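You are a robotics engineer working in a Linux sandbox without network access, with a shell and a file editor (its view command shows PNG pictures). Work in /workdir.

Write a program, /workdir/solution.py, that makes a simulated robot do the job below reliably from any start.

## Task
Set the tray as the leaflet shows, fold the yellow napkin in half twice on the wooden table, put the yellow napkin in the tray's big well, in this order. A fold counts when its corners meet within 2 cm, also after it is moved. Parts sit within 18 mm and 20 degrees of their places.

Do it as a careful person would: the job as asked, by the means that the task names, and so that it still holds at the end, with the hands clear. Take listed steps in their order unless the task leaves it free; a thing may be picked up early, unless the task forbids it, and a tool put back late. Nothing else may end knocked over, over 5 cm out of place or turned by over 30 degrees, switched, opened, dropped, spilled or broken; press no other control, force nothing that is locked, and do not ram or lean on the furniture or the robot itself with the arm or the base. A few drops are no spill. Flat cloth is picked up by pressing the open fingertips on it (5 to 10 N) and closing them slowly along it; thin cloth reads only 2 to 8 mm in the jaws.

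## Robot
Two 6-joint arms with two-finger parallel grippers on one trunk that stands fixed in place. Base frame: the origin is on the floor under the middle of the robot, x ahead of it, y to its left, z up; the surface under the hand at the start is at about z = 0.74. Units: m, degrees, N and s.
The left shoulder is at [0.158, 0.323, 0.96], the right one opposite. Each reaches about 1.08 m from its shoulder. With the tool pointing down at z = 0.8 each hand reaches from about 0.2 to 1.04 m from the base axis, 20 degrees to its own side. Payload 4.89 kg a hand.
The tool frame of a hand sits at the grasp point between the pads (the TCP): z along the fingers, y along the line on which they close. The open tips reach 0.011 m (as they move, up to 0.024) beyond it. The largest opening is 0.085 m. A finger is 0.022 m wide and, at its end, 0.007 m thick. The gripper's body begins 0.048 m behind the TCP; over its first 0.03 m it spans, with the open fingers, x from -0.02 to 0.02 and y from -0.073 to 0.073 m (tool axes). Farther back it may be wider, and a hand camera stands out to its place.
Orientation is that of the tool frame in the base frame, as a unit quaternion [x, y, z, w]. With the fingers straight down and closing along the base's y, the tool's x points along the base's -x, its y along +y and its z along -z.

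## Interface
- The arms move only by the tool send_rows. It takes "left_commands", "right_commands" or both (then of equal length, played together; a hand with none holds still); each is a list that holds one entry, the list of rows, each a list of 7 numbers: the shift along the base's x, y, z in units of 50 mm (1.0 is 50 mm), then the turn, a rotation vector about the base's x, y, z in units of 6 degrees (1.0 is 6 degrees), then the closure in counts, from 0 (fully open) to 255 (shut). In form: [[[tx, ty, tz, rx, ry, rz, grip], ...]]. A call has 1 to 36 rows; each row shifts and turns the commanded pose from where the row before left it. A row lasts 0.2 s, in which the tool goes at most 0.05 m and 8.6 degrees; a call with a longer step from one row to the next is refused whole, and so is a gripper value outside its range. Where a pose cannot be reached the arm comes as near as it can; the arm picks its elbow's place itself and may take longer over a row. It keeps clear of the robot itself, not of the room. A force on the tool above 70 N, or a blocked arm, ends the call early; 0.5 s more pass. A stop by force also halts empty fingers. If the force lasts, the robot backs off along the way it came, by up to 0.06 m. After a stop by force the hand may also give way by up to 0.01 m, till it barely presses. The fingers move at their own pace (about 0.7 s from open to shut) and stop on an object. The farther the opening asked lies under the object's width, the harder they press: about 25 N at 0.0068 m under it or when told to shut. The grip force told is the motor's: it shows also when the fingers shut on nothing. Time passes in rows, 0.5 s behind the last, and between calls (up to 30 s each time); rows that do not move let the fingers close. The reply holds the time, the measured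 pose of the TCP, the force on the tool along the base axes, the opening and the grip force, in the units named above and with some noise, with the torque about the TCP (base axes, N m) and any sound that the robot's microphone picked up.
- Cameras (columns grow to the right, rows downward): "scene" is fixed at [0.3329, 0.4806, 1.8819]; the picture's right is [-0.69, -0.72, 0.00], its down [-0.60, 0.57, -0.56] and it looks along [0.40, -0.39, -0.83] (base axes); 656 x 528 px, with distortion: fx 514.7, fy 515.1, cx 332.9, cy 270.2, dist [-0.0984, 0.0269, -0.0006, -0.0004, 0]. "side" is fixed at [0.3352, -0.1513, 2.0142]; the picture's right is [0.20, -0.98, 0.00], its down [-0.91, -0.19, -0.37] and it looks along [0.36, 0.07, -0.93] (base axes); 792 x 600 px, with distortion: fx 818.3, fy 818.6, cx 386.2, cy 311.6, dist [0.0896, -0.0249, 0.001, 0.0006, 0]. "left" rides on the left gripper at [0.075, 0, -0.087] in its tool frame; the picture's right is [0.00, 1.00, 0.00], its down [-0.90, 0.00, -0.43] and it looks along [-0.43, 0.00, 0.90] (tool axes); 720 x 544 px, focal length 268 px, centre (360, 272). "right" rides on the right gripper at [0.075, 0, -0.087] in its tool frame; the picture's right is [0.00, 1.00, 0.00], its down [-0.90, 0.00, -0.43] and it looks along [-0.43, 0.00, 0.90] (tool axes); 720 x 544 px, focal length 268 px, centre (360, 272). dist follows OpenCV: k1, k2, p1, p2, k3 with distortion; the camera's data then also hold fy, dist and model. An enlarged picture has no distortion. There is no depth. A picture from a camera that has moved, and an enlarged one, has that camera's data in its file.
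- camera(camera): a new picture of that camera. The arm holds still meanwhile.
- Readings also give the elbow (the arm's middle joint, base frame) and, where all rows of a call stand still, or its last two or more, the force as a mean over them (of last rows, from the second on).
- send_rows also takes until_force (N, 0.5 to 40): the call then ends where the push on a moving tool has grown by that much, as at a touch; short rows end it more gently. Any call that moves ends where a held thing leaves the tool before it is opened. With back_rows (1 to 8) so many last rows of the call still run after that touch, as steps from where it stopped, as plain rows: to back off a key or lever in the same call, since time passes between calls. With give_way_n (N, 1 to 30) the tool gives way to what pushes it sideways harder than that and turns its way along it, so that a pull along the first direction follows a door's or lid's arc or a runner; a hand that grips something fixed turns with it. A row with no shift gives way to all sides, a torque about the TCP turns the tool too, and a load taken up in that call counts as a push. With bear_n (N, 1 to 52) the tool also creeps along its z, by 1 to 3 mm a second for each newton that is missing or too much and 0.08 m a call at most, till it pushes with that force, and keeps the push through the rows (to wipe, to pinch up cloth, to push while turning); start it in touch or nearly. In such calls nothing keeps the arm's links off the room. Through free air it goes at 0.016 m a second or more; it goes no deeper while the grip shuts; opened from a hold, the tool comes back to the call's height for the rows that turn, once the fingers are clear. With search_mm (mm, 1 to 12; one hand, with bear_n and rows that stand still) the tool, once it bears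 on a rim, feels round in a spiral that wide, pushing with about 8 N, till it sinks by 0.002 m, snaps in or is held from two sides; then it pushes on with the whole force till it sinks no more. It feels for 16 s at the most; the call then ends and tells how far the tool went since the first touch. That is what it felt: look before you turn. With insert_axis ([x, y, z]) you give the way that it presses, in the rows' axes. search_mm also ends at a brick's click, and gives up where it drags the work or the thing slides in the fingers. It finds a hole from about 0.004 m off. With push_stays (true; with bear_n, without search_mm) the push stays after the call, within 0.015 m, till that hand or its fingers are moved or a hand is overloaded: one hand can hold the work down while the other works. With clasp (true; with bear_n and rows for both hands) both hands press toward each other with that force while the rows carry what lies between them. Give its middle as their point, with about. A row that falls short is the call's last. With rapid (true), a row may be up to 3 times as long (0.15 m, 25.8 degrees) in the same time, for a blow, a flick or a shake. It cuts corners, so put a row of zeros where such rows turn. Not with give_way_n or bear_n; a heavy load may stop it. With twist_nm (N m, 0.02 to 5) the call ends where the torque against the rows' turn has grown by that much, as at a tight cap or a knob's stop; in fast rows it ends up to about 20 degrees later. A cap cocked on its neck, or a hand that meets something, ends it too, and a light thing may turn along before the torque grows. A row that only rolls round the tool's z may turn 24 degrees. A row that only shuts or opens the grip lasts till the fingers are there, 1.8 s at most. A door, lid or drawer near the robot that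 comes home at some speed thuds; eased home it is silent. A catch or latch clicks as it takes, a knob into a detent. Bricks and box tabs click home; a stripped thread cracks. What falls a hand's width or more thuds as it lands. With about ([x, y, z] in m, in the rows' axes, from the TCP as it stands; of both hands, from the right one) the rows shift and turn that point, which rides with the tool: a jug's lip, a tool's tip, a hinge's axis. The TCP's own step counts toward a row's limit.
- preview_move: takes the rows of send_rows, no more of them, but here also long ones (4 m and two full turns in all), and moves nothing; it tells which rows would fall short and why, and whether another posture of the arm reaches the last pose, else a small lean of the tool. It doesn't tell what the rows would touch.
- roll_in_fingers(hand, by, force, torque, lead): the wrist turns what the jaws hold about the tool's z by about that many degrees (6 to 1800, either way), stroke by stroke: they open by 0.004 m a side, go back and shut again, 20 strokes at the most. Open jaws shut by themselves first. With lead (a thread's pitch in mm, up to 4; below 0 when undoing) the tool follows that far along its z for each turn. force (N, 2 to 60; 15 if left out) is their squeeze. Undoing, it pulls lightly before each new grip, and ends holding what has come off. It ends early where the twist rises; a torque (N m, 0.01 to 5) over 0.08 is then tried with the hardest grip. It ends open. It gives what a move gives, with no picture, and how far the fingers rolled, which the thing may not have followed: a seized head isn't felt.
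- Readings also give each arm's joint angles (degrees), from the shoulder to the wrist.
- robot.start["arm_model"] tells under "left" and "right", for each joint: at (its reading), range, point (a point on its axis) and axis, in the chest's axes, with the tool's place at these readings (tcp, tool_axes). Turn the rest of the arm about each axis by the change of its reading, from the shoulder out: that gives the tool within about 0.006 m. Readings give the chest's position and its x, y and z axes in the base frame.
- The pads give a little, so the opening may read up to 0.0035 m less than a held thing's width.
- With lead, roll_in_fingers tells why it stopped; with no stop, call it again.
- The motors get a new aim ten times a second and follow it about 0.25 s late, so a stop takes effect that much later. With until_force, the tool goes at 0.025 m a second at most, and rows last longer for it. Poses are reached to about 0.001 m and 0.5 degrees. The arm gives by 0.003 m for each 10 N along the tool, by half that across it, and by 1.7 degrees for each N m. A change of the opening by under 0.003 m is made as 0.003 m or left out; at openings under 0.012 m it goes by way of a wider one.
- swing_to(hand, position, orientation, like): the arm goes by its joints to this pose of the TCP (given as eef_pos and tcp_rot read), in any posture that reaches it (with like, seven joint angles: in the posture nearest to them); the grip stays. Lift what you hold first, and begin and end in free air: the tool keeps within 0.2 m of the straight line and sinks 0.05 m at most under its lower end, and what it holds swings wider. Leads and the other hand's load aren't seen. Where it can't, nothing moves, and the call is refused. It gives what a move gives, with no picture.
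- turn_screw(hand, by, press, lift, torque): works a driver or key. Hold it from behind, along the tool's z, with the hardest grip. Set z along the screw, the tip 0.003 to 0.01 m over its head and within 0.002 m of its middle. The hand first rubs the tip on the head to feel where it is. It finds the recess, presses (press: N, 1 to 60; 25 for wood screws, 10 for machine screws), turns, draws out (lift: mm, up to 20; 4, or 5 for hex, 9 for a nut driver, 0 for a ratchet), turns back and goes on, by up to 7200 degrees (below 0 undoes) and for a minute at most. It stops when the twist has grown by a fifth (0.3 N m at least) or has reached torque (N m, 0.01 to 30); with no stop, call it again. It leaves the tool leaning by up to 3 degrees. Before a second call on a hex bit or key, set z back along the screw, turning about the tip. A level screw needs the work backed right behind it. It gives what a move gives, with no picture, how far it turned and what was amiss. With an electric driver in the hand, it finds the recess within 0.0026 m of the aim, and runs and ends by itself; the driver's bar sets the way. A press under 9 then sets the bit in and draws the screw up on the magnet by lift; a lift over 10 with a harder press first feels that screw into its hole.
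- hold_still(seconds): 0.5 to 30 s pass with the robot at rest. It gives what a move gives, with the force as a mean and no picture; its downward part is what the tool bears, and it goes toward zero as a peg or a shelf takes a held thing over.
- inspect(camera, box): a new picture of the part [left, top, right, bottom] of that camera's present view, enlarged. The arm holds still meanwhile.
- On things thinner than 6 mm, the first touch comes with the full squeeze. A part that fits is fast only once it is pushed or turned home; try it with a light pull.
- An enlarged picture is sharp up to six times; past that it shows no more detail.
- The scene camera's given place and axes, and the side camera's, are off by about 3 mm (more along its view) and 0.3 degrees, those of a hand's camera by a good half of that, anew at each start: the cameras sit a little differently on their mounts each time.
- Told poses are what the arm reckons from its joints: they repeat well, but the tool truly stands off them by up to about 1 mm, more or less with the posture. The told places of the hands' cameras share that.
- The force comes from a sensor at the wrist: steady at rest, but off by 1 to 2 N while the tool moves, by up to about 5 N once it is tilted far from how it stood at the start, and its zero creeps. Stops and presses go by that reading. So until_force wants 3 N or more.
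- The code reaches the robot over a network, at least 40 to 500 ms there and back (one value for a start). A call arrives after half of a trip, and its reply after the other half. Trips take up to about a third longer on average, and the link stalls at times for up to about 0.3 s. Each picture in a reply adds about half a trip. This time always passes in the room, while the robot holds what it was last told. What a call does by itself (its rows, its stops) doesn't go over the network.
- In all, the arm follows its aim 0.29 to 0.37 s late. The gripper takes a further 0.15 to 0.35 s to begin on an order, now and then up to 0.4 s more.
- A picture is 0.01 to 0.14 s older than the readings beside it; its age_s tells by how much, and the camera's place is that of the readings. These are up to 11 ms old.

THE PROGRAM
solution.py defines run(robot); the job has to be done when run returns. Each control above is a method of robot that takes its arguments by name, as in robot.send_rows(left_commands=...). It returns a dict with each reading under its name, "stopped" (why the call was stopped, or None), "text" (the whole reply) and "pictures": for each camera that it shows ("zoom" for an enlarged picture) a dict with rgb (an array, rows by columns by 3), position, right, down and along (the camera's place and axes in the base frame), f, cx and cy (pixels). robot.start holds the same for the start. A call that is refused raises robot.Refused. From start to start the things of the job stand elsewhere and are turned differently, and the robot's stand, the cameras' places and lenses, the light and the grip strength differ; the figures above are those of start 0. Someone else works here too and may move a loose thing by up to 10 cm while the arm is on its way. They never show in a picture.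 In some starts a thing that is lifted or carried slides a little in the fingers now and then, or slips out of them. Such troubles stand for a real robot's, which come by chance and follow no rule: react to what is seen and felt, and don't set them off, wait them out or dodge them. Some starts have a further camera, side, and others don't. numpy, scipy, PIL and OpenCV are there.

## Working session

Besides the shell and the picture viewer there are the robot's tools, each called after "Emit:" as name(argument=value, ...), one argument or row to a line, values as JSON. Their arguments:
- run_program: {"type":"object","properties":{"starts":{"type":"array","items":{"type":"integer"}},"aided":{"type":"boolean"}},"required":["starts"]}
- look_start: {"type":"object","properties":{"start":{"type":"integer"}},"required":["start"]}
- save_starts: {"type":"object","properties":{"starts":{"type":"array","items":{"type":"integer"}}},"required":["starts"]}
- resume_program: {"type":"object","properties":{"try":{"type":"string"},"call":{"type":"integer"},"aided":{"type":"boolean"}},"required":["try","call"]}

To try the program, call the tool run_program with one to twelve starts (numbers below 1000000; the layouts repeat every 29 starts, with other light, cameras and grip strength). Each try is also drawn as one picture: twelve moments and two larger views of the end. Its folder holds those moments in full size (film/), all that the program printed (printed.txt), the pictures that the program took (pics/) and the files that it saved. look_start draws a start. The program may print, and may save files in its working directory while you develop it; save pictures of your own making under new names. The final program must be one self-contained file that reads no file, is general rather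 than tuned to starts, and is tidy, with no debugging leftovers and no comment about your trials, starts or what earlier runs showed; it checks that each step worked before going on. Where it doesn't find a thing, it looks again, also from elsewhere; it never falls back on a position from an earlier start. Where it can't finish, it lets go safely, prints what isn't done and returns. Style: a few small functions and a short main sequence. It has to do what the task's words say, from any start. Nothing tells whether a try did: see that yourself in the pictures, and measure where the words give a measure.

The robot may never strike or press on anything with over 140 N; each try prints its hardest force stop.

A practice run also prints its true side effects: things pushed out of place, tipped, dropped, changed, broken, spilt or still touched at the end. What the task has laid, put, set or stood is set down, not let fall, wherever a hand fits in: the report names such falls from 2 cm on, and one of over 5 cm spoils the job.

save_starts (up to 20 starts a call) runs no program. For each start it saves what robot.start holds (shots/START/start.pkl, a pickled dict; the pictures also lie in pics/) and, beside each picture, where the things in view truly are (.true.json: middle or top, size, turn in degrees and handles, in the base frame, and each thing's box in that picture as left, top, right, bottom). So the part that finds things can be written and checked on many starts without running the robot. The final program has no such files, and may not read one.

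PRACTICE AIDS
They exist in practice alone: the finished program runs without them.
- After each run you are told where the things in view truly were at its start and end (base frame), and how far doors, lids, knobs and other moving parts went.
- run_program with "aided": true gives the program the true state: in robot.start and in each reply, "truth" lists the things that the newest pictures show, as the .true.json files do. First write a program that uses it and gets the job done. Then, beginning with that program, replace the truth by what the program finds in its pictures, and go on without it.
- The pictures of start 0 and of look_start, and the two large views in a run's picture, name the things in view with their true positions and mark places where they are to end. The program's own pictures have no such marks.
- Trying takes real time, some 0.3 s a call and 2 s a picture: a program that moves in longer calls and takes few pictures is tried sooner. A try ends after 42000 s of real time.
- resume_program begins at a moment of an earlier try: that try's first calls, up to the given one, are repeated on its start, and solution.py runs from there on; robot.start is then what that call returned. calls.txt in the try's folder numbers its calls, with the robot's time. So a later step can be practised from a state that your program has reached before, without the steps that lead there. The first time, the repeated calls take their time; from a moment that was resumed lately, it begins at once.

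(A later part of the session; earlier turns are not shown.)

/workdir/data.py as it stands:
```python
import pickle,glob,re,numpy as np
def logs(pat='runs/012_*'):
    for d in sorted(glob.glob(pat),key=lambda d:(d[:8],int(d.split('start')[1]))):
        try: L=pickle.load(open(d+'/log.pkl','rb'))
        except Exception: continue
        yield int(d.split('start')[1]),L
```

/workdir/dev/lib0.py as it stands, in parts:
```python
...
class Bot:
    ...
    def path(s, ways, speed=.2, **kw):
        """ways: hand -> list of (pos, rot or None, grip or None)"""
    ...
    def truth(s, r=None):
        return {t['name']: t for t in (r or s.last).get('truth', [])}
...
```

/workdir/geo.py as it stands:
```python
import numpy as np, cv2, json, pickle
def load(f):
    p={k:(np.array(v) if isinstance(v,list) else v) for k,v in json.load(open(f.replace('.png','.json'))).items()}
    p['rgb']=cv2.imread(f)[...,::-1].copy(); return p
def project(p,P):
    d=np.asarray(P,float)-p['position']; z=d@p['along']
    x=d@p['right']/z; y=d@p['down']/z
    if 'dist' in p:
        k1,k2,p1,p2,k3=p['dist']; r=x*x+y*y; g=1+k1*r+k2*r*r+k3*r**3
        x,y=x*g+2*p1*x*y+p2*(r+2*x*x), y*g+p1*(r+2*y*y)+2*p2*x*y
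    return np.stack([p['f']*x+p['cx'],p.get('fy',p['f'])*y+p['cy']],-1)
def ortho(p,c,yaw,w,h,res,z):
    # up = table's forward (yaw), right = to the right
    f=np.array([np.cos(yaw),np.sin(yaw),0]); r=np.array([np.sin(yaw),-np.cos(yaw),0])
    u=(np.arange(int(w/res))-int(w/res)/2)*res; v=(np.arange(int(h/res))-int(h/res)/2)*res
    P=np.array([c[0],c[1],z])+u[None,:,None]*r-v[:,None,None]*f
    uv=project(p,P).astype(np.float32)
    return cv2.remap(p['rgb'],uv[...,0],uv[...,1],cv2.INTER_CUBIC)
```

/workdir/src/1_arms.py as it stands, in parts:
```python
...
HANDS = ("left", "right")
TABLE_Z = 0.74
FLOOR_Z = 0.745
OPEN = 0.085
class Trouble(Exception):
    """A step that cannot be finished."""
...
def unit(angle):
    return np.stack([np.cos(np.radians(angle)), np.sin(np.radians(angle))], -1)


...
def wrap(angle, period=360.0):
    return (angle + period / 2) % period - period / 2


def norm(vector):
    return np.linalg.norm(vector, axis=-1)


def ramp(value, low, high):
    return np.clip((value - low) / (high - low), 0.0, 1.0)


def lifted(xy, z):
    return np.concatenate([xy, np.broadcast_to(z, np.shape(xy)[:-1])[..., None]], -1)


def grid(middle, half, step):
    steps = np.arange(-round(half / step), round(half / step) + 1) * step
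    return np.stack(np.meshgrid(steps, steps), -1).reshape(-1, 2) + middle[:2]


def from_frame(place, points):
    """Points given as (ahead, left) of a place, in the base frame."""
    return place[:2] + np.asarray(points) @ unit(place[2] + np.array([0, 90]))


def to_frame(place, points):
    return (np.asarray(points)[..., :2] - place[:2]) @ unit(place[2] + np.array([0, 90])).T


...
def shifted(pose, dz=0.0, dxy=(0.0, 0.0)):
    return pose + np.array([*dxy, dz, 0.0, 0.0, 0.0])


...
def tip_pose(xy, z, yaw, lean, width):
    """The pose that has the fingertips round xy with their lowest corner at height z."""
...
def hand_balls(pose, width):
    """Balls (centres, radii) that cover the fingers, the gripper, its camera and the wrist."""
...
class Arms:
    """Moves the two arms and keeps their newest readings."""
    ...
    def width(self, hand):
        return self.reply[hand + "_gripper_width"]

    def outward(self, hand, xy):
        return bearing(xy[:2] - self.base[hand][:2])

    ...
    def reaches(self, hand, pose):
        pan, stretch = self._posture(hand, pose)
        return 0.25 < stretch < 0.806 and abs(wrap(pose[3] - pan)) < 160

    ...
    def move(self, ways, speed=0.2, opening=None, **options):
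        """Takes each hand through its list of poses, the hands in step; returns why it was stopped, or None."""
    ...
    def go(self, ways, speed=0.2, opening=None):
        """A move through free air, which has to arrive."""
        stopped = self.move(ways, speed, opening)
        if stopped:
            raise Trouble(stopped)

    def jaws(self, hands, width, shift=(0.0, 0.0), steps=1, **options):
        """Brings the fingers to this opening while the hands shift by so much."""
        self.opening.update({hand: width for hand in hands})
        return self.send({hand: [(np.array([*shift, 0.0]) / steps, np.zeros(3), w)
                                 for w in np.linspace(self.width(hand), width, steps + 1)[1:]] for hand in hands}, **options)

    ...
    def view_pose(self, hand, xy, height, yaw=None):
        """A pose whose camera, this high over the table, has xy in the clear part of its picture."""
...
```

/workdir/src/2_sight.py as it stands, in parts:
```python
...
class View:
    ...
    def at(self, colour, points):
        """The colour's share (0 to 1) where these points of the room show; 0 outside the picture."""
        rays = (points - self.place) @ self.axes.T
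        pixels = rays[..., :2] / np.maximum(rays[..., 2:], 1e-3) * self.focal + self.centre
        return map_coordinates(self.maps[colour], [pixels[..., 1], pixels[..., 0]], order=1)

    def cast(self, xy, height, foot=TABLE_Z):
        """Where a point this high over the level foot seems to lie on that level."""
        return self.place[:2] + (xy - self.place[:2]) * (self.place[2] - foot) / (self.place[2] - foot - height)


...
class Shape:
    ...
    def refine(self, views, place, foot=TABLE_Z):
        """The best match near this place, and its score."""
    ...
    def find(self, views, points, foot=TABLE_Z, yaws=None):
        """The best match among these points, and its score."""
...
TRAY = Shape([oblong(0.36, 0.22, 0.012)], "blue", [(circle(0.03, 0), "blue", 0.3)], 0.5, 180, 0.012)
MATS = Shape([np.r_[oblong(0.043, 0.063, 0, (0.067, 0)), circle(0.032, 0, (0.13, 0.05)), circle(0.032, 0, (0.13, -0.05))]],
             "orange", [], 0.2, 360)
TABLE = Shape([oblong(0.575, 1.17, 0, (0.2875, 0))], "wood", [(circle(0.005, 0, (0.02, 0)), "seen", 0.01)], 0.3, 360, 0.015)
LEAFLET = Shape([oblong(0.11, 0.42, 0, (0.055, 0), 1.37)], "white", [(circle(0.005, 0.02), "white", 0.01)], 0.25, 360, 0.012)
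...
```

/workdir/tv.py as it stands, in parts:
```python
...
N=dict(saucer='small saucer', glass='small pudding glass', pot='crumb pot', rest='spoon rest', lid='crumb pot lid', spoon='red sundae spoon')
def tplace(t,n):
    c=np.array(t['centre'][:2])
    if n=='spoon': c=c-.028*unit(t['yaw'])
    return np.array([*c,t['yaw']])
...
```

View /tmp/a.png

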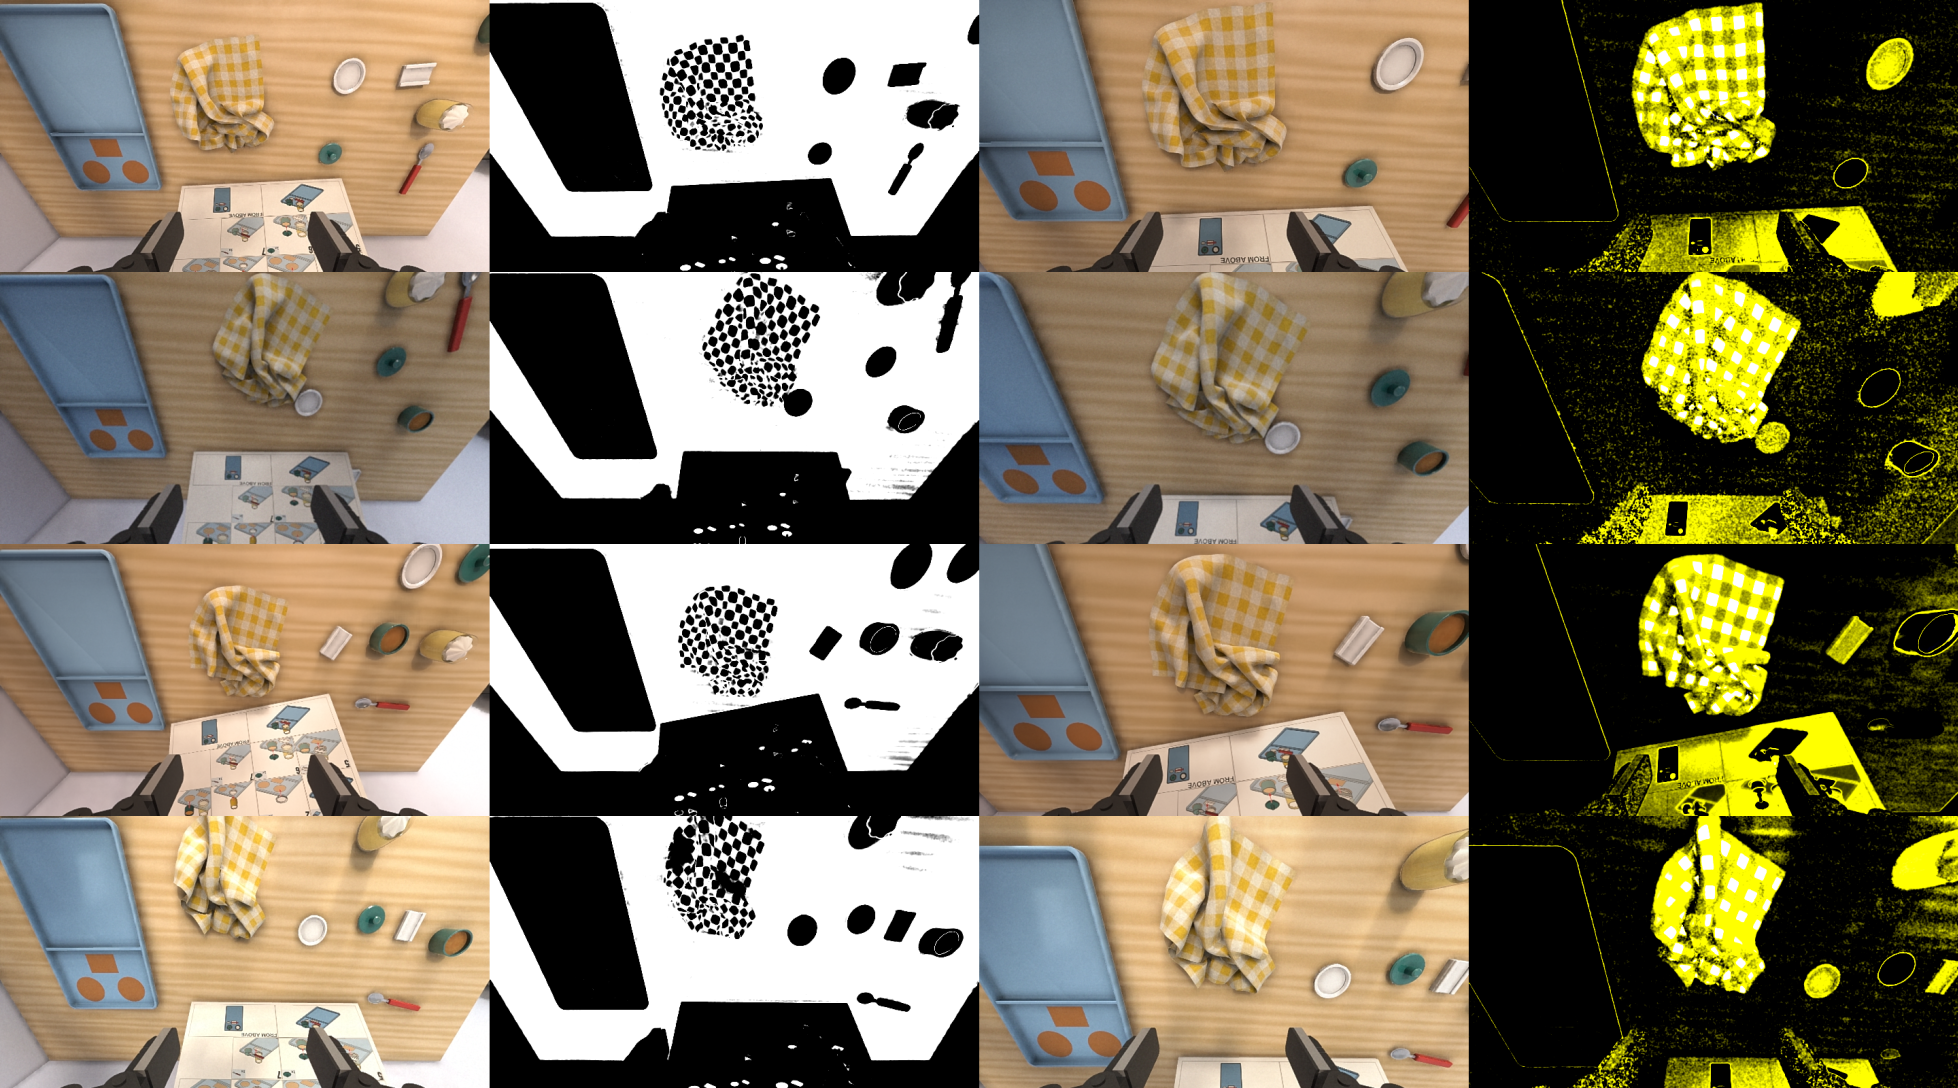

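```bash
cd /workdir; cat > src/3_room.py <<'E'


# ---------------------------------------------------------------- the table and what is on it

class Room:
    """What is known of the table and its things, and the ways of the hands between them."""

    def __init__(self, robot):
        self.arms = Arms(robot)
        self.tray = self.table = self.leaflet = None
        self.places, self.feet = {}, {}
        self.heap = np.zeros((0, 2))

    def spots(self, step, margin=0.0):
        """A grid over the table top."""
        local = grid(np.array([0.2875, 0.0]), 0.585, step)
        return from_frame(self.table, local[(abs(local - [0.2875, 0.0]) < np.array([0.2875, 0.585]) - margin).all(1)])

    def discs(self, but=None):
        """The things on the table as upright discs: x, y, radius and top."""
        discs = [[*xy, 0.012, TABLE_Z + 0.035] for xy in self.heap]
        for name, place in self.places.items():
            steps = np.arange(-0.04, 0.1, 0.015) if name == "spoon" else [0.0]
            discs += [[*from_frame(place, [step, 0]), PARTS[name].radius, self.feet[name] + PARTS[name].height]
                      for step in steps if name != but]
        return np.array(discs + [[9.0, 9.0, 0.0, 0.0]])

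    def from_leaflet(self, points):
        ahead, left = to_frame(self.leaflet, points).T
        return np.hypot(np.maximum(0.59 * (points[:, 2] - TABLE_Z) - 0.81 * ahead, 0), np.maximum(abs(left) - 0.21, 0))

    def clearance(self, pose, width, discs):
        centres, radii = hand_balls(pose, width)
        gaps = np.hypot(np.maximum(norm(centres[:, None, :2] - discs[:, :2]) - discs[:, 2], 0),
                        np.maximum(centres[:, None, 2] - discs[:, 3], 0))
        return (np.minimum(gaps.min(1), self.from_leaflet(centres)) - radii).min()

    def travel(self, hand, goal, opening=None, speed=0.2):
        """Takes a hand to a pose over the things on the table and in front of the leaflet."""
        arms, start = self.arms, self.arms.pose(hand)
        height = max(min(start[2], goal[2]), TABLE_Z + 0.125)
        way = [shifted(pose, max(0.0, height - pose[2])) for pose in (start, goal)]
        if self.leaflet is not None and norm(start[:2] - goal[:2]) > 0.15:
            front = to_frame(self.table, from_frame(self.leaflet, [[0, 0.21], [0, -0.21]]))[:, 0].min() - 0.05
            way[1:1] = [shifted(pose, 0, -max(0.0, to_frame(self.table, pose)[0] - front) * unit(self.table[2])) for pose in way]
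        way = [pose for pose, after in zip(way, [*way[1:], goal]) if norm(pose - after) > 0.002] + [goal]
        arms.go({hand: way}, speed, opening)

    def make_way(self, hand):
        """Parks the other hand near its shoulder."""
        other = HANDS[hand == "left"]
        park = np.array([*(self.arms.base[other] + [0.4, 0.07 if other == "left" else -0.07, 0.08]), 0, 0, 0])
        if norm(self.arms.pose(other)[:3] - park[:3]) > 0.02:
            self.travel(other, park, OPEN)

    def look(self, xy, height, hand=None, yaw=None):
        """A view of xy, from the nearer hand unless one is named."""
        hand = hand or min(HANDS, key=lambda h: norm(xy - self.arms.base[h][:2]))
        self.make_way(hand)
        self.travel(hand, self.arms.view_pose(hand, xy, height, yaw), OPEN)
        return self.arms.view(hand)

    def find_tray(self):
        """Finds the tray, and which way round it stands."""
        view = self.arms.view("right")
        for turn in (0, -40, 30, -20, 0):
            place, score = TRAY.find([view], grid(view.place, 0.7, 0.015), FLOOR_Z)
            if score > 0.8 and norm(place[:2] - view.place[:2]) < 0.2:
                matches = [MATS.refine([view], place + [0, 0, half], FLOOR_Z)[1] for half in (0, 180)]
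                if max(matches) > MATS.good:
                    self.tray = place + [0, 0, 180 * np.argmax(matches)]
                    return view
            aim = place[:2] if score > 0.4 else self.arms.base["right"][:2] + 0.65 * unit(turn)
            view = self.look(aim, 0.4, "right")
        raise Trouble("the tray was not found")

    def survey(self):
        """Finds the tray, the table, the leaflet, the napkin and the parts."""
        views = [self.find_tray()]
        for aim in ((-0.09, 0.33), (-0.04, 0.66), (-0.15, 0.15), (0.05, 0.45)):
            views.append(self.look(from_frame(self.tray, aim), 0.42, yaw=self.tray[2]))
            if len(views) < 3:
                continue
            yaws = self.tray[2] + np.arange(-20, 21, 4)
            table, sure = TABLE.find(views, from_frame(self.tray, grid(np.array([-0.25, 0.3]), 0.21, 0.015)), yaws=yaws[3:-3])
            leaflet, surer = LEAFLET.find(views, from_frame(self.tray, grid(np.array([0.2, 0.35]), 0.3, 0.015)), yaws=yaws)
            if sure > TABLE.good and surer > LEAFLET.good:
                self.table, self.leaflet = table, leaflet
                self.spot_heap(views[1])
                self.spot_parts(views, PARTS)
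                return
        raise Trouble("the table or the leaflet was not found")

    def spot_heap(self, view):
        """Notes where the crumpled napkin lies."""
        points = self.spots(0.004)
        points = points[view.at("checks", lifted(points, TABLE_Z + 0.005)) > 0.5]
        points = points[self.from_leaflet(lifted(points, TABLE_Z)) > 0]
        if len(points):
            points = points[norm(points - np.median(points, 0)) < 0.18]
            self.heap = np.unique(np.round(points / 0.015), axis=0) * 0.015

    def spot_parts(self, views, names, reach=None):
        """Notes the named parts that stand on the table in these views, or near their last places; returns their names."""
        found = []
        for name in (name for name in PARTS if name in names):
            shape, matches = PARTS[name].shape, []
            points = self.spots(0.005) if reach is None else grid(self.places[name], reach, 0.004)
            points = points[self.from_leaflet(lifted(points, TABLE_Z)) > 0]
            for view in views:
                clear = np.ones(len(points), bool)
                if shape.colour == "white" and "glass" in self.places:
                    clear = norm(points - view.cast(self.places["glass"][:2], 0.055)) > 0.03
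                place, score = shape.find([view], points[clear])
                if score > shape.good:
                    matches.append((score - norm(place[:2] - view.place[:2]), tuple(place)))
            if matches:
                self.places[name], self.feet[name] = np.array(max(matches)[1]), TABLE_Z
                found.append(name)
        return found

    def seek(self, name, last=None):
        """Looks for a part, first round its last place and then all over the table."""
        aims = [] if last is None else [last[:2]]
        aims += [from_frame(self.table, aim) for aim in ((0.15, 0.3), (0.4, 0.4), (0.2, 0), (0.12, 0.5), (0.25, -0.3), (0.3, 0.2))]
        for aim in aims:
            if self.spot_parts([self.look(aim, 0.36)], [name]):
                return
        raise Trouble(f"the {name} was not found")
E
cat > src/4_tray.py <<'E'


# ---------------------------------------------------------------- setting the tray

# The leaflet's steps in order: the part, what it stands on, its place on that, and the height of its foot over the tray's floor.
SETTING = {
    "saucer": ("tray", (0.13, 0.05, 0), 0.0),
    "glass": ("saucer", (0, 0, 0), 0.004),
    "pot": ("tray", (0.13, -0.05, 0), 0.0),
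    "rest": ("tray", (0.067, 0, 90), 0.0),
    "lid": ("pot", (0, 0, 0), 0.031),
    "spoon": ("rest", (0, 0.01, -90), 0.007),
}
HOVER = 0.1


@dataclass
class Grip:
    """How a hand holds a part: its yaw against the part's, and its lean ahead and aside."""
    name: str
    hand: str
    turn: float
    pitch: float
    roll: float

    def pose(self, place, foot):
        part, yaw = PARTS[self.name], place[2] + self.turn
        return tip_pose(from_frame(place, [part.ahead, 0]), foot + part.tips, yaw,
                        self.pitch * unit(yaw) + self.roll * unit(yaw + 90), part.width)


def aim_for(room, name):
    """The place and foot height that the leaflet gives a part."""
    support, (ahead, left, turn), rise = SETTING[name]
    origin = room.tray if support == "tray" else np.array([*room.places[support][:2], room.tray[2]])
    return np.array([*from_frame(origin, [ahead, left]), origin[2] + turn]), FLOOR_Z + rise


def strain(room, grip, place, foot, discs):
    """How awkward this grip is at this place; infinite where the hand cannot get there."""
    pose = grip.pose(place, foot)
    if not room.arms.reaches(grip.hand, shifted(pose, 0.025)):
        return np.inf
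    gap = room.clearance(pose, PARTS[grip.name].opening, discs)
    twist = abs(wrap(pose[3] - room.arms.outward(grip.hand, pose)))
    return grip.pitch + 4 * abs(grip.roll) + 0.05 * twist + 2500 * max(0.0, 0.012 - gap) + (np.inf if gap < -0.006 else 0)


def grips(room, name, hand, place, foot, leans):
    """The hand's possible grips of a part with their strains, the easiest first."""
    discs = room.discs(but=name)
    options = [Grip(name, hand, turn, *lean) for turn, lean in product(PARTS[name].turns, leans)]
    strains = [strain(room, grip, place, foot, discs) for grip in options]
    return [(strains[k], options[k]) for k in np.argsort(strains) if strains[k] < np.inf]


def easiest_way(room, grip, aim, foot, period):
    """Of the aim's turns by the period, the one at which the grip is easiest, with its strain."""
    discs = room.discs(but=grip.name)
    discs = discs[norm(discs[:, :2] - aim[:2]) > 0.02] if foot > TABLE_Z else discs
    aims = [aim + [0, 0, turn] for turn in range(0, 360, period)]
    return min(((strain(room, grip, place, foot, discs), place) for place in aims), key=lambda way: way[0])


def direct_plan(room, name, place, foot):
    """The right hand's easiest way to take a part from this place to the tray: strain, grip and aim."""
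    aim, aim_foot = aim_for(room, name)
    plans = [(np.inf, None, None)]
    for cost, grip in grips(room, name, "right", place, foot, [(pitch, 0) for pitch in (0, 10, 20)])[:10]:
        more, turned = easiest_way(room, grip, aim, aim_foot, PARTS[name].shape.period or 30)
        plans.append((cost + more, grip, turned))
    return min(plans, key=lambda plan: plan[0])


def relay_plan(room, name):
    """A grip and a free spot of the table, for a part that cannot go to the tray in one move."""
    leans = list(product((0, 10, 20, 26, 32), (0, 8, -8, 16, -16)))
    options = [option for hand in HANDS for option in grips(room, name, hand, room.places[name], room.feet[name], leans)[:2]]
    spots, discs = room.spots(0.02, 0.05), room.discs()
    free = np.minimum((norm(spots[:, None] - discs[:, :2]) - discs[:, 2]).min(1), room.from_leaflet(lifted(spots, TABLE_Z)))
    free = np.minimum(free, abs(to_frame(room.tray, spots)[:, 1]) - 0.11) - (0.06 if name == "spoon" else 0.03)
    for _, grip in sorted(options, key=lambda option: option[0]):
        far = np.max([norm(spots - room.arms.base[hand][:2]) for hand in (grip.hand, "right")], 0)
        plans = []
        for k in [k for k in np.argsort(np.maximum(far, 0.88) - np.minimum(free, 0.05)) if free[k] > 0.008][:12]:
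            for turn in (0, 180) if PARTS[name].shape.period else (0,):
                spot = np.array([*spots[k], room.arms.outward("right", spots[k]) + PARTS[name].turns[0] + turn])
                cost, spot = easiest_way(room, grip, spot, TABLE_Z, PARTS[name].shape.period or 30)
                gaps = norm(from_frame(spot, [[0.09, 0], [-0.04, 0]])[:, None] - discs[:, :2]) - discs[:, 2]
                if cost < np.inf and (name != "spoon" or gaps.min() > 0.02):
                    plans.append((cost + direct_plan(room, name, spot, TABLE_Z)[0], tuple(spot)))
            if plans and min(plans)[0] < 60:
                break
        if plans and min(plans)[0] < np.inf:
            return grip, np.array(min(plans)[1])
    raise Trouble(f"no hand can take the {name}")


def sighted(room, view, name, place, foot):
    """The part's exact place if the view shows it at about this one, else None."""
    shape = PARTS[name].shape
    match, score = shape.refine([view], shape.refine([view], place, foot)[0], foot)
    return match if score > 0.7 * shape.good else None


def pick(room, grip):
    """Closes in on a part, looking again at each height; tells whether it is held."""
    arms, hand, name, part = room.arms, grip.hand, grip.name, PARTS[grip.name]
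    planned, foot = room.places[name], room.feet[name]
    room.make_way(hand)
    room.travel(hand, shifted(grip.pose(planned, foot), HOVER), part.opening)
    for rise in (part.height - part.tips + 0.012, 0.0, None):
        view = arms.view(hand)
        place = sighted(room, view, name, room.places[name], foot)
        if place is None or norm(place[:2] - room.places[name][:2]) > (0.015 if rise else 0.006):
            break
        if rise is None:
            arms.jaws([hand], 0.0)
            if abs(arms.width(hand) - part.width) < 0.005:
                return True
            arms.jaws([hand], part.opening)
            break
        room.places[name] = place
        pose = shifted(grip.pose(place, foot), rise)
        if arms.move({hand: [pose]}, 0.12) if rise else arms.move({hand: [pose]}, 0.025, until_force=5):
            break
    arms.go({hand: [shifted(arms.pose(hand), 0.02), shifted(grip.pose(planned, foot), HOVER)]}, 0.12)
    relocate(room, name, hand)
    return False


def relocate(room, name, hand):
    """Finds a part again that is not where it was thought to be."""
    view = room.arms.view(hand)
    place = sighted(room, view, name, room.places[name], room.feet[name])
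    if place is not None:
        room.places[name] = place
    elif not room.spot_parts([view], [name], 0.14):
        room.seek(name, room.places.pop(name))


def follow_tray(room, view):
    """Takes note if the tray, with what is on it, stands elsewhere than was thought."""
    place, score = TRAY.find([view], grid(room.tray, 0.15, 0.015), FLOOR_Z, room.tray[2] + np.arange(-30, 31, 6))
    if score > 0.7 and (norm(place[:2] - room.tray[:2]) > 0.01 or abs(wrap(place[2] - room.tray[2])) > 3):
        for name in (name for name in room.places if room.feet[name] > TABLE_Z):
            old = room.places[name]
            room.places[name] = np.array([*from_frame(place, to_frame(room.tray, old)), old[2] + place[2] - room.tray[2]])
        room.tray = place


def carry(room, grip, aim, foot):
    """Takes the held part to the aim and sets it down by touch."""
    arms, hand, name, part = room.arms, grip.hand, grip.name, PARTS[grip.name]
    start = arms.pose(hand)
    try:
        arms.go({hand: [shifted(start, 0.03), shifted(start, HOVER)]}, 0.12)
        room.travel(hand, shifted(grip.pose(aim, foot), HOVER), speed=0.16)
        if abs(arms.width(hand) - part.width) > 0.005:
            raise Trouble(f"the {name} is not in the fingers")
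    except Trouble:
        if abs(arms.width(hand) - part.width) < 0.005:
            raise
        room.places[name][:2], room.feet[name] = arms.pose(hand)[:2], TABLE_Z
        relocate(room, name, hand)
        return
    view, pose = arms.view(hand), grip.pose(aim, foot)
    offset = arms.pose(hand) - pose
    held = sighted(room, view, name, aim + [*offset[:2], 0], foot + offset[2])
    slide = 0.0 if held is None else (held[:2] - aim[:2] - offset[:2]) @ unit(pose[3])
    if foot > TABLE_Z:
        before = aim_for(room, name)[0]
        follow_tray(room, view)
        aim = aim + aim_for(room, name)[0] - before
    pose = shifted(grip.pose(aim, foot), 0, -slide * unit(pose[3]))
    arms.go({hand: [shifted(pose, 0.06), shifted(pose, 0.018)]}, 0.12)
    arms.move({hand: [shifted(pose, -0.008)]}, 0.015, until_force=3.5)
    arms.jaws([hand], min(part.opening, part.width + 0.016))
    arms.go({hand: [shifted(pose, 0.04), shifted(pose, HOVER)]}, 0.15)
    room.places[name], room.feet[name] = aim, foot
    relocate(room, name, hand)


def in_place(room, name):
    if name not in room.places or room.feet[name] == TABLE_Z:
        return False
    miss, period = room.places[name] - aim_for(room, name)[0], PARTS[name].shape.period
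    return norm(miss[:2]) < 0.008 and (not period or abs(wrap(miss[2], period)) < 10)


def set_part(room, name):
    """Brings a part to its place on the tray, by way of a spot on the table if it must."""
    for _ in range(8):
        if name not in room.places:
            room.seek(name)
        if in_place(room, name):
            return
        cost, grip, aim = direct_plan(room, name, room.places[name], room.feet[name])
        foot = aim_for(room, name)[1]
        if cost > 75:
            (grip, aim), foot = relay_plan(room, name), TABLE_Z
        if pick(room, grip):
            carry(room, grip, aim, foot)
    if not in_place(room, name):
        raise Trouble(f"the {name} would not stay in its place")
E
cat > dev/wrap.py <<'E'


import pickle, time, traceback, sys
NAMES = dict(saucer='small saucer', glass='small pudding glass', pot='crumb pot', rest='spoon rest', lid='crumb pot lid', spoon='red sundae spoon')
class Spy:
    def __init__(s, robot):
        s.r, s.start, s.Refused, s.log, s.T, s.n, s.t = robot, robot.start, robot.Refused, [], {}, 0, 0
        s.f = open('trace.txt', 'w'); s.take(robot.start)
    def take(s, r):
        for t in r.get('truth', []): s.T[t['name']] = t
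    def say(s, *a): print(f'[{s.n} {s.t}]', *a, file=s.f, flush=True)
    def send_rows(s, **k):
        s.n += 1; r = s.r.send_rows(**k); s.t = r['time_s']
        if r['stopped'] and 'as much as was asked' not in r['stopped']: s.say('STOP', r['stopped'])
        for l in r['text'].split('\n'):
            if 'out of reach' in l or 'sound' in l or 'heard' in l: s.say(l)
        return r
    def camera(s, camera):
        s.n += 1; r = s.r.camera(camera=camera); s.take(r); s.t = r['time_s']; p = dict(r['pictures'][camera])
        p['rgb'] = cv2.imencode('.jpg', p['rgb'], [cv2.IMWRITE_JPEG_QUALITY, 97, cv2.IMWRITE_JPEG_SAMPLING_FACTOR, cv2.IMWRITE_JPEG_SAMPLING_FACTOR_444])[1]
        f = sys._getframe(1); tags = []
        while f and len(tags) < 5: tags.append(f.f_code.co_name); f = f.f_back
        s.log.append(dict(n=s.n, cam=camera, pic=p, truth=r.get('truth'), tag='<'.join(tags[1:])))
        return r
    def __getattr__(s, k): s.n += 1; return getattr(s.r, k)
def terr(name, place):
    t = SPY.T.get(NAMES[name])
    if t is None or place is None: return 'none'
    c = np.array(t['centre'][:2]) - (.028 * unit(t['yaw']) if name == 'spoon' else 0); per = PARTS[name].shape.period
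    return f"err {norm(c - place[:2]) * 1000:.1f}" + (f"/{wrap(t['yaw'] - place[2], per):.0f}" if per else '') + f" foot {t['foot_top_z'][0]} tilt {t['tilt']}"
def traced(f, fmt):
    def g(*a, **k):
        r = f(*a, **k); SPY.say(f.__name__, fmt(r, *a)); return r
    return g
sighted = traced(sighted, lambda r, room, view, name, place, foot: f"{name} {terr(name, r)} shift {0 if r is None else norm(r[:2] - place[:2]) * 1000:.1f} score {PARTS[name].shape.refine([view], place if r is None else r, foot)[1]:.2f} foot {foot:.3f}")
pick = traced(pick, lambda r, room, grip: f"{grip} {r} width {room.arms.width(grip.hand)}")
carry = traced(carry, lambda r, room, grip, aim, foot: f"{grip.name} to {aim.round(3)} {foot} true {SPY.T.get(NAMES[grip.name], {}).get('centre')}")
direct_plan0 = direct_plan
relay_plan = traced(relay_plan, lambda r, room, name: f"{r}")
Room.survey = traced(Room.survey, lambda r, room: f"tray {room.tray.round(3)} table {to_frame(room.tray, room.table).round(3)} {room.table[2] - room.tray[2]:.1f} leaflet {to_frame(room.tray, room.leaflet).round(3)} " + ' '.join(n + ' ' + terr(n, p).split(' foot')[0] for n, p in room.places.items()))
Room.seek = traced(Room.seek, lambda r, room, name, *a: name)
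job = run
def run(robot):
    global SPY
    SPY = Spy(robot); t0 = time.time()
    try: job(SPY)
    except Exception: SPY.say(traceback.format_exc()); print('CRASH', traceback.format_exc()[-300:])
    finally: SPY.say('real', round(time.time() - t0)); pickle.dump(SPY.log, open('log.pkl', 'wb'))
E
cat > dev/m1.py <<'E'


def run(robot):
    room = Room(robot)
    try:
        room.survey()
        for name in SETTING:
            set_part(room, name)
        view = room.look(from_frame(room.tray, [0.05, 0]), 0.3, "right", room.tray[2])
        room.look(room.heap.mean(0), 0.33, "right")
    except Trouble as trouble:
        print("Not done:", trouble)
E
cat src/1_arms.py src/2_sight.py src/3_room.py src/4_tray.py dev/m1.py dev/wrap.py > solution.py
cat > /tmp/n.py <<'E'
import os; os.chdir('/workdir'); import sys; sys.path.insert(0,'.')
import glob
exec(''.join(open(f).read() for f in sorted(glob.glob('src/[1-4]*.py'))))
from tv import N,tplace,truth,pickle,time
class R: pass
for s in range(20):
    T=truth(s); r=R(); r.start=pickle.load(open(f'shots/{s}/start.pkl','rb')); room=Room(r); t=T['serving tray']
    room.tray=np.array([*t['centre'][:2],t['yaw']+90]); room.table=np.array([*from_frame(room.tray,[-.215,.325]),room.tray[2]])
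    room.leaflet=np.array([*from_frame(room.tray,[.167,.39]),room.tray[2]])
    for n in N: room.places[n]=tplace(T[N[n]],n); room.feet[n]=TABLE_Z
    c=np.array(T['yellow napkin']['centre'][:2]); g=grid(c,.12,.015); room.heap=g[norm(g-c)<.11]
    out=[]; t0=time.time()
    for n in SETTING:
        cost,g,aim=direct_plan(room,n,room.places[n],TABLE_Z); o=f'{n} {cost:.0f}'
        if cost>75:
            try:
                g,spot=relay_plan(room,n); cost,g2,aim=direct_plan(room,n,spot,TABLE_Z); o+=f'>{g.hand[0]}{g.pitch},{g.roll} {to_frame(room.tray,spot).round(2)} {cost:.0f}'
            except Trouble as e: o+=' FAIL'
        room.places[n],room.feet[n]=aim_for(room,n); out.append(o)
    print(s,' | '.join(out),round(time.time()-t0))
E
python3 /tmp/n.py
```

```text
0 saucer 21 | glass inf>l0,0 [-0.05  0.48] 0 | pot 41 | rest inf>l0,0 [-0.05  0.48] 0 | lid 0 | spoon inf>l0,0 [-0.15  0.62] 5 0
1 saucer inf>l0,0 [-0.15  0.43] 0 | glass 1 | pot inf>l0,0 [-0.13  0.46] 1 | rest 3 | lid 1 | spoon inf>l0,0 [-0.15  0.48] 5 1
2 saucer inf>l0,0 [-0.15  0.18] 0 | glass 1 | pot 22 | rest inf>l0,0 [-0.15  0.55] 0 | lid 20 | spoon inf>l0,0 [-0.15  0.56] 5 0
3 saucer 1 | glass 0 | pot 2 | rest 1 | lid 20 | spoon 5 0
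4 saucer 0 | glass inf>l0,0 [-0.13  0.46] 0 | pot 41 | rest 42 | lid inf>l0,0 [-0.13  0.46] 0 | spoon inf>l0,0 [-0.15  0.48] 5 1
5 saucer inf>l0,0 [-0.15  0.16] 0 | glass 1 | pot 22 | rest inf>l0,0 [-0.15  0.52] 0 | lid inf>l0,0 [-0.15  0.52] 0 | spoon inf>l0,0 [-0.15  0.52] 6 1
6 saucer inf>l0,0 [-0.15  0.46] 2 | glass inf>l0,0 [-0.15  0.46] 0 | pot 41 | rest 24 | lid inf>l0,0 [-0.15  0.52] 0 | spoon inf>l0,0 [-0.15  0.52] 5 1
7 saucer 41 | glass 1 | pot 22 | rest 42 | lid inf>l0,0 [-0.09  0.52] 0 | spoon inf>l0,0 [-0.15  0.52] 5 0
8 saucer inf>l10,0 [-0.11  0.46] 23 | glass inf FAIL | pot 22 | rest 52 | lid 40 | spoon inf>l0,0 [-0.15  0.5 ] 5 1
9 saucer inf>l10,0 [-0.07  0.46] 0 | glass 0 | pot inf>l0,0 [-0.15  0.5 ] 2 | rest inf>l0,0 [-0.15  0.48] 0 | lid inf>l0,0 [-0.11  0.5 ] 0 | spoon inf>l20,-8 [-0.09  0.5 ] 5 1
10 saucer inf>l20,0 [-0.09  0.46] 23 | glass inf FAIL | pot 22 | rest inf>l0,0 [-0.15  0.48] 0 | lid inf FAIL | spoon inf>l0,0 [-0.15  0.56] 5 3
11 saucer 83>l0,0 [-0.13  0.18] 0 | glass 1 | pot inf>l0,0 [-0.13  0.18] 1 | rest inf FAIL | lid inf>l0,0 [-0.13  0.18] 0 | spoon inf>l0,0 [-0.13  0.18] 5 1
12 saucer 1 | glass 1 | pot 2 | rest 0 | lid 1 | spoon 8 0
13 saucer inf>l0,0 [-0.15  0.48] 3 | glass 0 | pot inf>l0,0 [-0.15  0.58] 1 | rest 22 | lid inf>l0,0 [-0.15  0.6 ] 0 | spoon 40 1
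14 saucer 1 | glass inf>l0,0 [-0.15  0.56] 0 | pot 41 | rest 21 | lid 40 | spoon inf>l0,0 [-0.15  0.56] 5 0
15 saucer inf>l20,0 [-0.09  0.46] 23 | glass inf FAIL | pot inf>l0,0 [-0.15  0.55] 22 | rest 40 | lid 20 | spoon inf>l0,0 [-0.15  0.52] 5 3
16 saucer 41 | glass 1 | pot inf>l0,0 [-0.15  0.55] 1 | rest 42 | lid 21 | spoon inf>l10,0 [-0.15  0.6 ] 5 0
17 saucer inf FAIL | glass 0 | pot 2 | rest inf>l0,0 [-0.15  0.22] 0 | lid inf>l0,0 [-0.15  0.22] 0 | spoon inf>l0,0 [-0.15  0.62] 5 1
18 saucer 1 | glass 0 | pot 2 | rest 1 | lid 1 | spoon 71 0
19 saucer 1 | glass 0 | pot 2 | rest inf>r32,0 [ 0.29 -0.19] 0 | lid 21 | spoon 7 0
```

```bash
cd /workdir; python3 - <<'E'
def sub(f,a,b):
    s=open(f).read(); assert s.count(a)==1,(f,a,s.count(a)); open(f,'w').write(s.replace(a,b))
f='src/3_room.py'
sub(f,'''        """The things on the table as upright discs: x, y, radius and top."""
        discs = [[*xy, 0.012, TABLE_Z + 0.035] for xy in self.heap]
''','''        """The parts as upright discs: x, y, radius and top."""
        discs = [[9.0, 9.0, 0.0, 0.0]]
''')
sub(f,"return np.array(discs + [[9.0, 9.0, 0.0, 0.0]])","return np.array(discs)")
sub(f,'''    def clearance(self''','''    def from_heap(self, points):
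        return norm(points[:, None, :2] - self.heap).min(1, initial=1.0) - 0.012

    def clearance(self''')
f='src/4_tray.py'
sub(f,'''    gap = room.clearance(pose, PARTS[grip.name].opening, discs)
''','''    opening = PARTS[grip.name].opening
    gap = room.clearance(pose, opening, discs)
    cloth = room.from_heap(from_frame(pose[[0, 1, 3]], [[0, opening / 2], [0, -opening / 2]])).min()
''')
sub(f,'''    return grip.pitch + 4 * abs(grip.roll) + 0.05 * twist + 2500 * max(0.0, 0.012 - gap) + (np.inf if gap < -0.006 else 0)
''','''    tight = np.inf if gap < -0.006 else 2500 * max(0.0, 0.012 - gap) + 30 * ramp(cloth, 0.02, 0.0)
    return grip.pitch + 4 * abs(grip.roll) + 0.05 * twist + tight
''')
sub(f,'''    for cost, grip in grips(room, name, "right", place, foot, [(pitch, 0) for pitch in (0, 10, 20)])[:10]:
        more, turned = easiest_way(room, grip, aim, aim_foot, PARTS[name].shape.period or 30)
        plans.append((cost + more, grip, turned))
''','''    for pitch in (0, 10, 20):
        for cost, grip in grips(room, name, "right", place, foot, [(pitch, 0)])[:2]:
            more, turned = easiest_way(room, grip, aim, aim_foot, PARTS[name].shape.period or 15)
            plans.append((cost + more, grip, turned))
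''')
sub(f,'''    leans = list(product((0, 10, 20, 26, 32), (0, 8, -8, 16, -16)))
''','''    leans = list(product((0, 10, 20, 26, 32), (0, 4, -4) if name in ("saucer", "rest") else (0, 8, -8, 16, -16)))
''')
sub(f,'''    free = np.minimum((norm(spots[:, None] - discs[:, :2]) - discs[:, 2]).min(1), room.from_leaflet(lifted(spots, TABLE_Z)))
    free = np.minimum(free, abs(to_frame(room.tray, spots)[:, 1]) - 0.11) - (0.06 if name == "spoon" else 0.03)
''','''    free = room.free_round(spots) - (0.06 if name == "spoon" else 0.03)
''')
sub(f,"spots, discs = room.spots(0.02, 0.05), room.discs()","spots = room.spots(0.02, 0.05)")
sub(f,'''                cost, spot = easiest_way(room, grip, spot, TABLE_Z, PARTS[name].shape.period or 30)
                gaps = norm(from_frame(spot, [[0.09, 0], [-0.04, 0]])[:, None] - discs[:, :2]) - discs[:, 2]
                if cost < np.inf and (name != "spoon" or gaps.min() > 0.02):
''','''                cost, spot = easiest_way(room, grip, spot, TABLE_Z, PARTS[name].shape.period or 15)
                if cost < np.inf and (name != "spoon" or room.free_round(from_frame(spot, [[0.085, 0]]))[0] > 0.025):
''')
sub(f,'''    raise Trouble(f"no hand can take the {name}")
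''','''    return None, None


def draw_nearer(room, name):
    """Presses a fingertip on a flat part that no grip can reach, and slides it toward the robot."""
    arms, place, discs, ways = room.arms, room.places[name], room.discs(but=name), []
    for hand, lean, yaw, swerve in product(HANDS, (0, 20, 30, 38, 46), range(0, 360, 30), (0, 30, -30)):
        out = arms.outward(hand, place)
        pose = tip_pose(place[:2], TABLE_Z + PARTS[name].height, out + yaw, lean * unit(out), 0.0)
        if arms.reaches(hand, shifted(pose, 0.01)) and hand_balls(pose, 0.0)[0][4, 2] > TABLE_Z + 0.05:
            track = -np.outer((0.0, 0.03, 0.06, 0.09), unit(out + swerve))
            gap = min(room.clearance(shifted(pose, 0, step), 0.0, discs) for step in track)
            free = room.free_round(place[:2] + track[1:], but=name).min() - PARTS[name].radius
            ways.append((min(gap, 0.015) + min(free, 0.015) - 0.0001 * (lean + abs(swerve)), gap, hand, pose, track[-1]))
    _, gap, hand, pose, shift = max(ways, key=lambda way: way[0], default=(0, -1, 0, 0, 0))
    if gap < -0.006 or name not in ("saucer", "rest", "spoon"):
        raise Trouble(f"no hand can take the {name}")
    room.make_way(hand)
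    room.travel(hand, shifted(pose, HOVER), 0.0)
    arms.go({hand: [shifted(pose, 0.05), shifted(pose, 0.008)]}, 0.1)
    arms.move({hand: [shifted(pose, -0.012)]}, 0.02, until_force=4)
    arms.move({hand: [shifted(arms.pose(hand), 0, shift)]}, 0.04)
    arms.go({hand: [shifted(arms.pose(hand), HOVER)]}, 0.12)
    room.seek(name, room.places.pop(name) + [*shift, 0])
''')
sub(f,'''        if pick(room, grip):
''','''        if grip is None:
            draw_nearer(room, name)
        elif pick(room, grip):
''')
f='src/3_room.py'
sub(f,'''    def clearance(self''','''    def free_round(self, points, but=None):
        """How far the bare table reaches round each point."""
        discs = self.discs(but)
        return np.min([(norm(points[:, None] - discs[:, :2]) - discs[:, 2]).min(1), self.from_heap(points),
                       self.from_leaflet(lifted(points, TABLE_Z)), (abs(to_frame(self.tray, points)) - [0.18, 0.11]).max(1),
                       0.02 + (np.array([0.2875, 0.585]) - abs(to_frame(self.table, points) - [0.2875, 0])).min(1)], 0)

    def clearance(self''')
sub('dev/wrap.py',"Room.seek =","draw_nearer = traced(draw_nearer, lambda r, room, name: f'{name} {room.places[name].round(3)}')\nRoom.seek =")
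sub('/tmp/n.py',"g,spot=relay_plan(room,n); cost","g,spot=relay_plan(room,n)\n                if g is None: raise Trouble()\n                cost")
E
python3 /tmp/n.py
```

```text
0 saucer 20 | glass inf>l0,0 [-0.05  0.48] 0 | pot 41 | rest inf>l0,0 [-0.05  0.48] 0 | lid 0 | spoon inf>l0,0 [-0.11  0.52] 5 0
1 saucer inf>l0,0 [-0.15  0.43] 0 | glass 0 | pot inf>l0,0 [-0.15  0.44] 1 | rest 3 | lid 0 | spoon inf>l0,0 [-0.07  0.52] 5 1
2 saucer inf>l0,0 [-0.15  0.18] 0 | glass 1 | pot 22 | rest inf>l0,0 [-0.15  0.55] 0 | lid 20 | spoon inf>l0,0 [-0.13  0.56] 5 0
3 saucer 0 | glass 0 | pot 1 | rest 1 | lid 20 | spoon 5 0
4 saucer 0 | glass inf>l0,0 [-0.13  0.48] 0 | pot 41 | rest 42 | lid inf>l0,0 [-0.13  0.46] 0 | spoon inf>l0,0 [-0.11  0.56] 5 1
5 saucer inf>l0,0 [-0.15  0.16] 0 | glass 1 | pot 22 | rest inf>l0,0 [-0.15  0.48] 0 | lid inf>l0,0 [-0.15  0.48] 0 | spoon inf>l0,0 [-0.13  0.52] 6 1
6 saucer inf>l0,0 [-0.15  0.46] 0 | glass inf>l0,0 [-0.15  0.46] 0 | pot 41 | rest 24 | lid inf>l0,0 [-0.15  0.48] 0 | spoon inf>l0,0 [-0.13  0.52] 5 1
7 saucer 40 | glass 0 | pot 22 | rest 42 | lid inf>l0,0 [-0.05  0.5 ] 0 | spoon inf>l0,0 [-0.09  0.55] 5 0
8 saucer inf>l10,0 [-0.15  0.46] 20 | glass inf>l0,0 [-0.15  0.46] 20 | pot 22 | rest 22 | lid 40 | spoon inf>l0,0 [-0.13  0.5 ] 5 0
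9 saucer inf>l10,0 [-0.07  0.46] 0 | glass 0 | pot inf>l0,0 [-0.13  0.46] 2 | rest inf>l0,0 [-0.15  0.46] 0 | lid inf>l0,0 [-0.15  0.46] 0 | spoon inf>l20,-8 [-0.07  0.5 ] 5 1
10 saucer inf>l20,0 [-0.15  0.48] 20 | glass inf>l0,0 [-0.15  0.48] 20 | pot 22 | rest inf>l0,0 [-0.15  0.48] 0 | lid inf>l0,0 [-0.15  0.56] 20 | spoon inf>l0,0 [-0.13  0.55] 5 1
11 saucer 59 | glass 0 | pot inf>l0,0 [-0.13  0.18] 1 | rest inf FAIL | lid inf>l0,0 [-0.15  0.18] 0 | spoon inf>l0,0 [-0.15  0.18] 6 1
12 saucer 0 | glass 0 | pot 2 | rest 0 | lid 1 | spoon 8 0
13 saucer inf>l0,0 [-0.15  0.48] 0 | glass 0 | pot inf>l0,0 [-0.15  0.58] 1 | rest 22 | lid inf>l0,0 [-0.15  0.55] 0 | spoon 40 1
14 saucer 1 | glass inf>l0,0 [-0.15  0.55] 0 | pot 41 | rest 21 | lid 40 | spoon inf>l0,0 [-0.13  0.52] 5 0
15 saucer inf>l20,0 [-0.15  0.48] 20 | glass inf>l0,0 [-0.15  0.48] 20 | pot inf>l0,0 [-0.15  0.48] 22 | rest 40 | lid 20 | spoon inf>l0,0 [-0.13  0.52] 5 1
16 saucer 40 | glass 1 | pot inf>l0,0 [-0.15  0.56] 1 | rest 42 | lid 20 | spoon inf>l10,0 [-0.11  0.58] 5 0
17 saucer 50 | glass 0 | pot 1 | rest inf>l0,0 [-0.15  0.24] 0 | lid inf>l0,0 [-0.15  0.24] 0 | spoon inf>l0,0 [-0.11  0.56] 5 0
18 saucer 0 | glass 0 | pot 1 | rest 1 | lid 1 | spoon 71 0
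19 saucer 0 | glass 0 | pot 2 | rest 30 | lid 21 | spoon 7 0
```

```bash
cd /workdir; cat src/1_arms.py src/2_sight.py src/3_room.py src/4_tray.py dev/m1.py dev/wrap.py > solution.py; python3 -m pyflakes solution.py 2>&1 | head
```

```text
python3.13: No module named pyflakes
```

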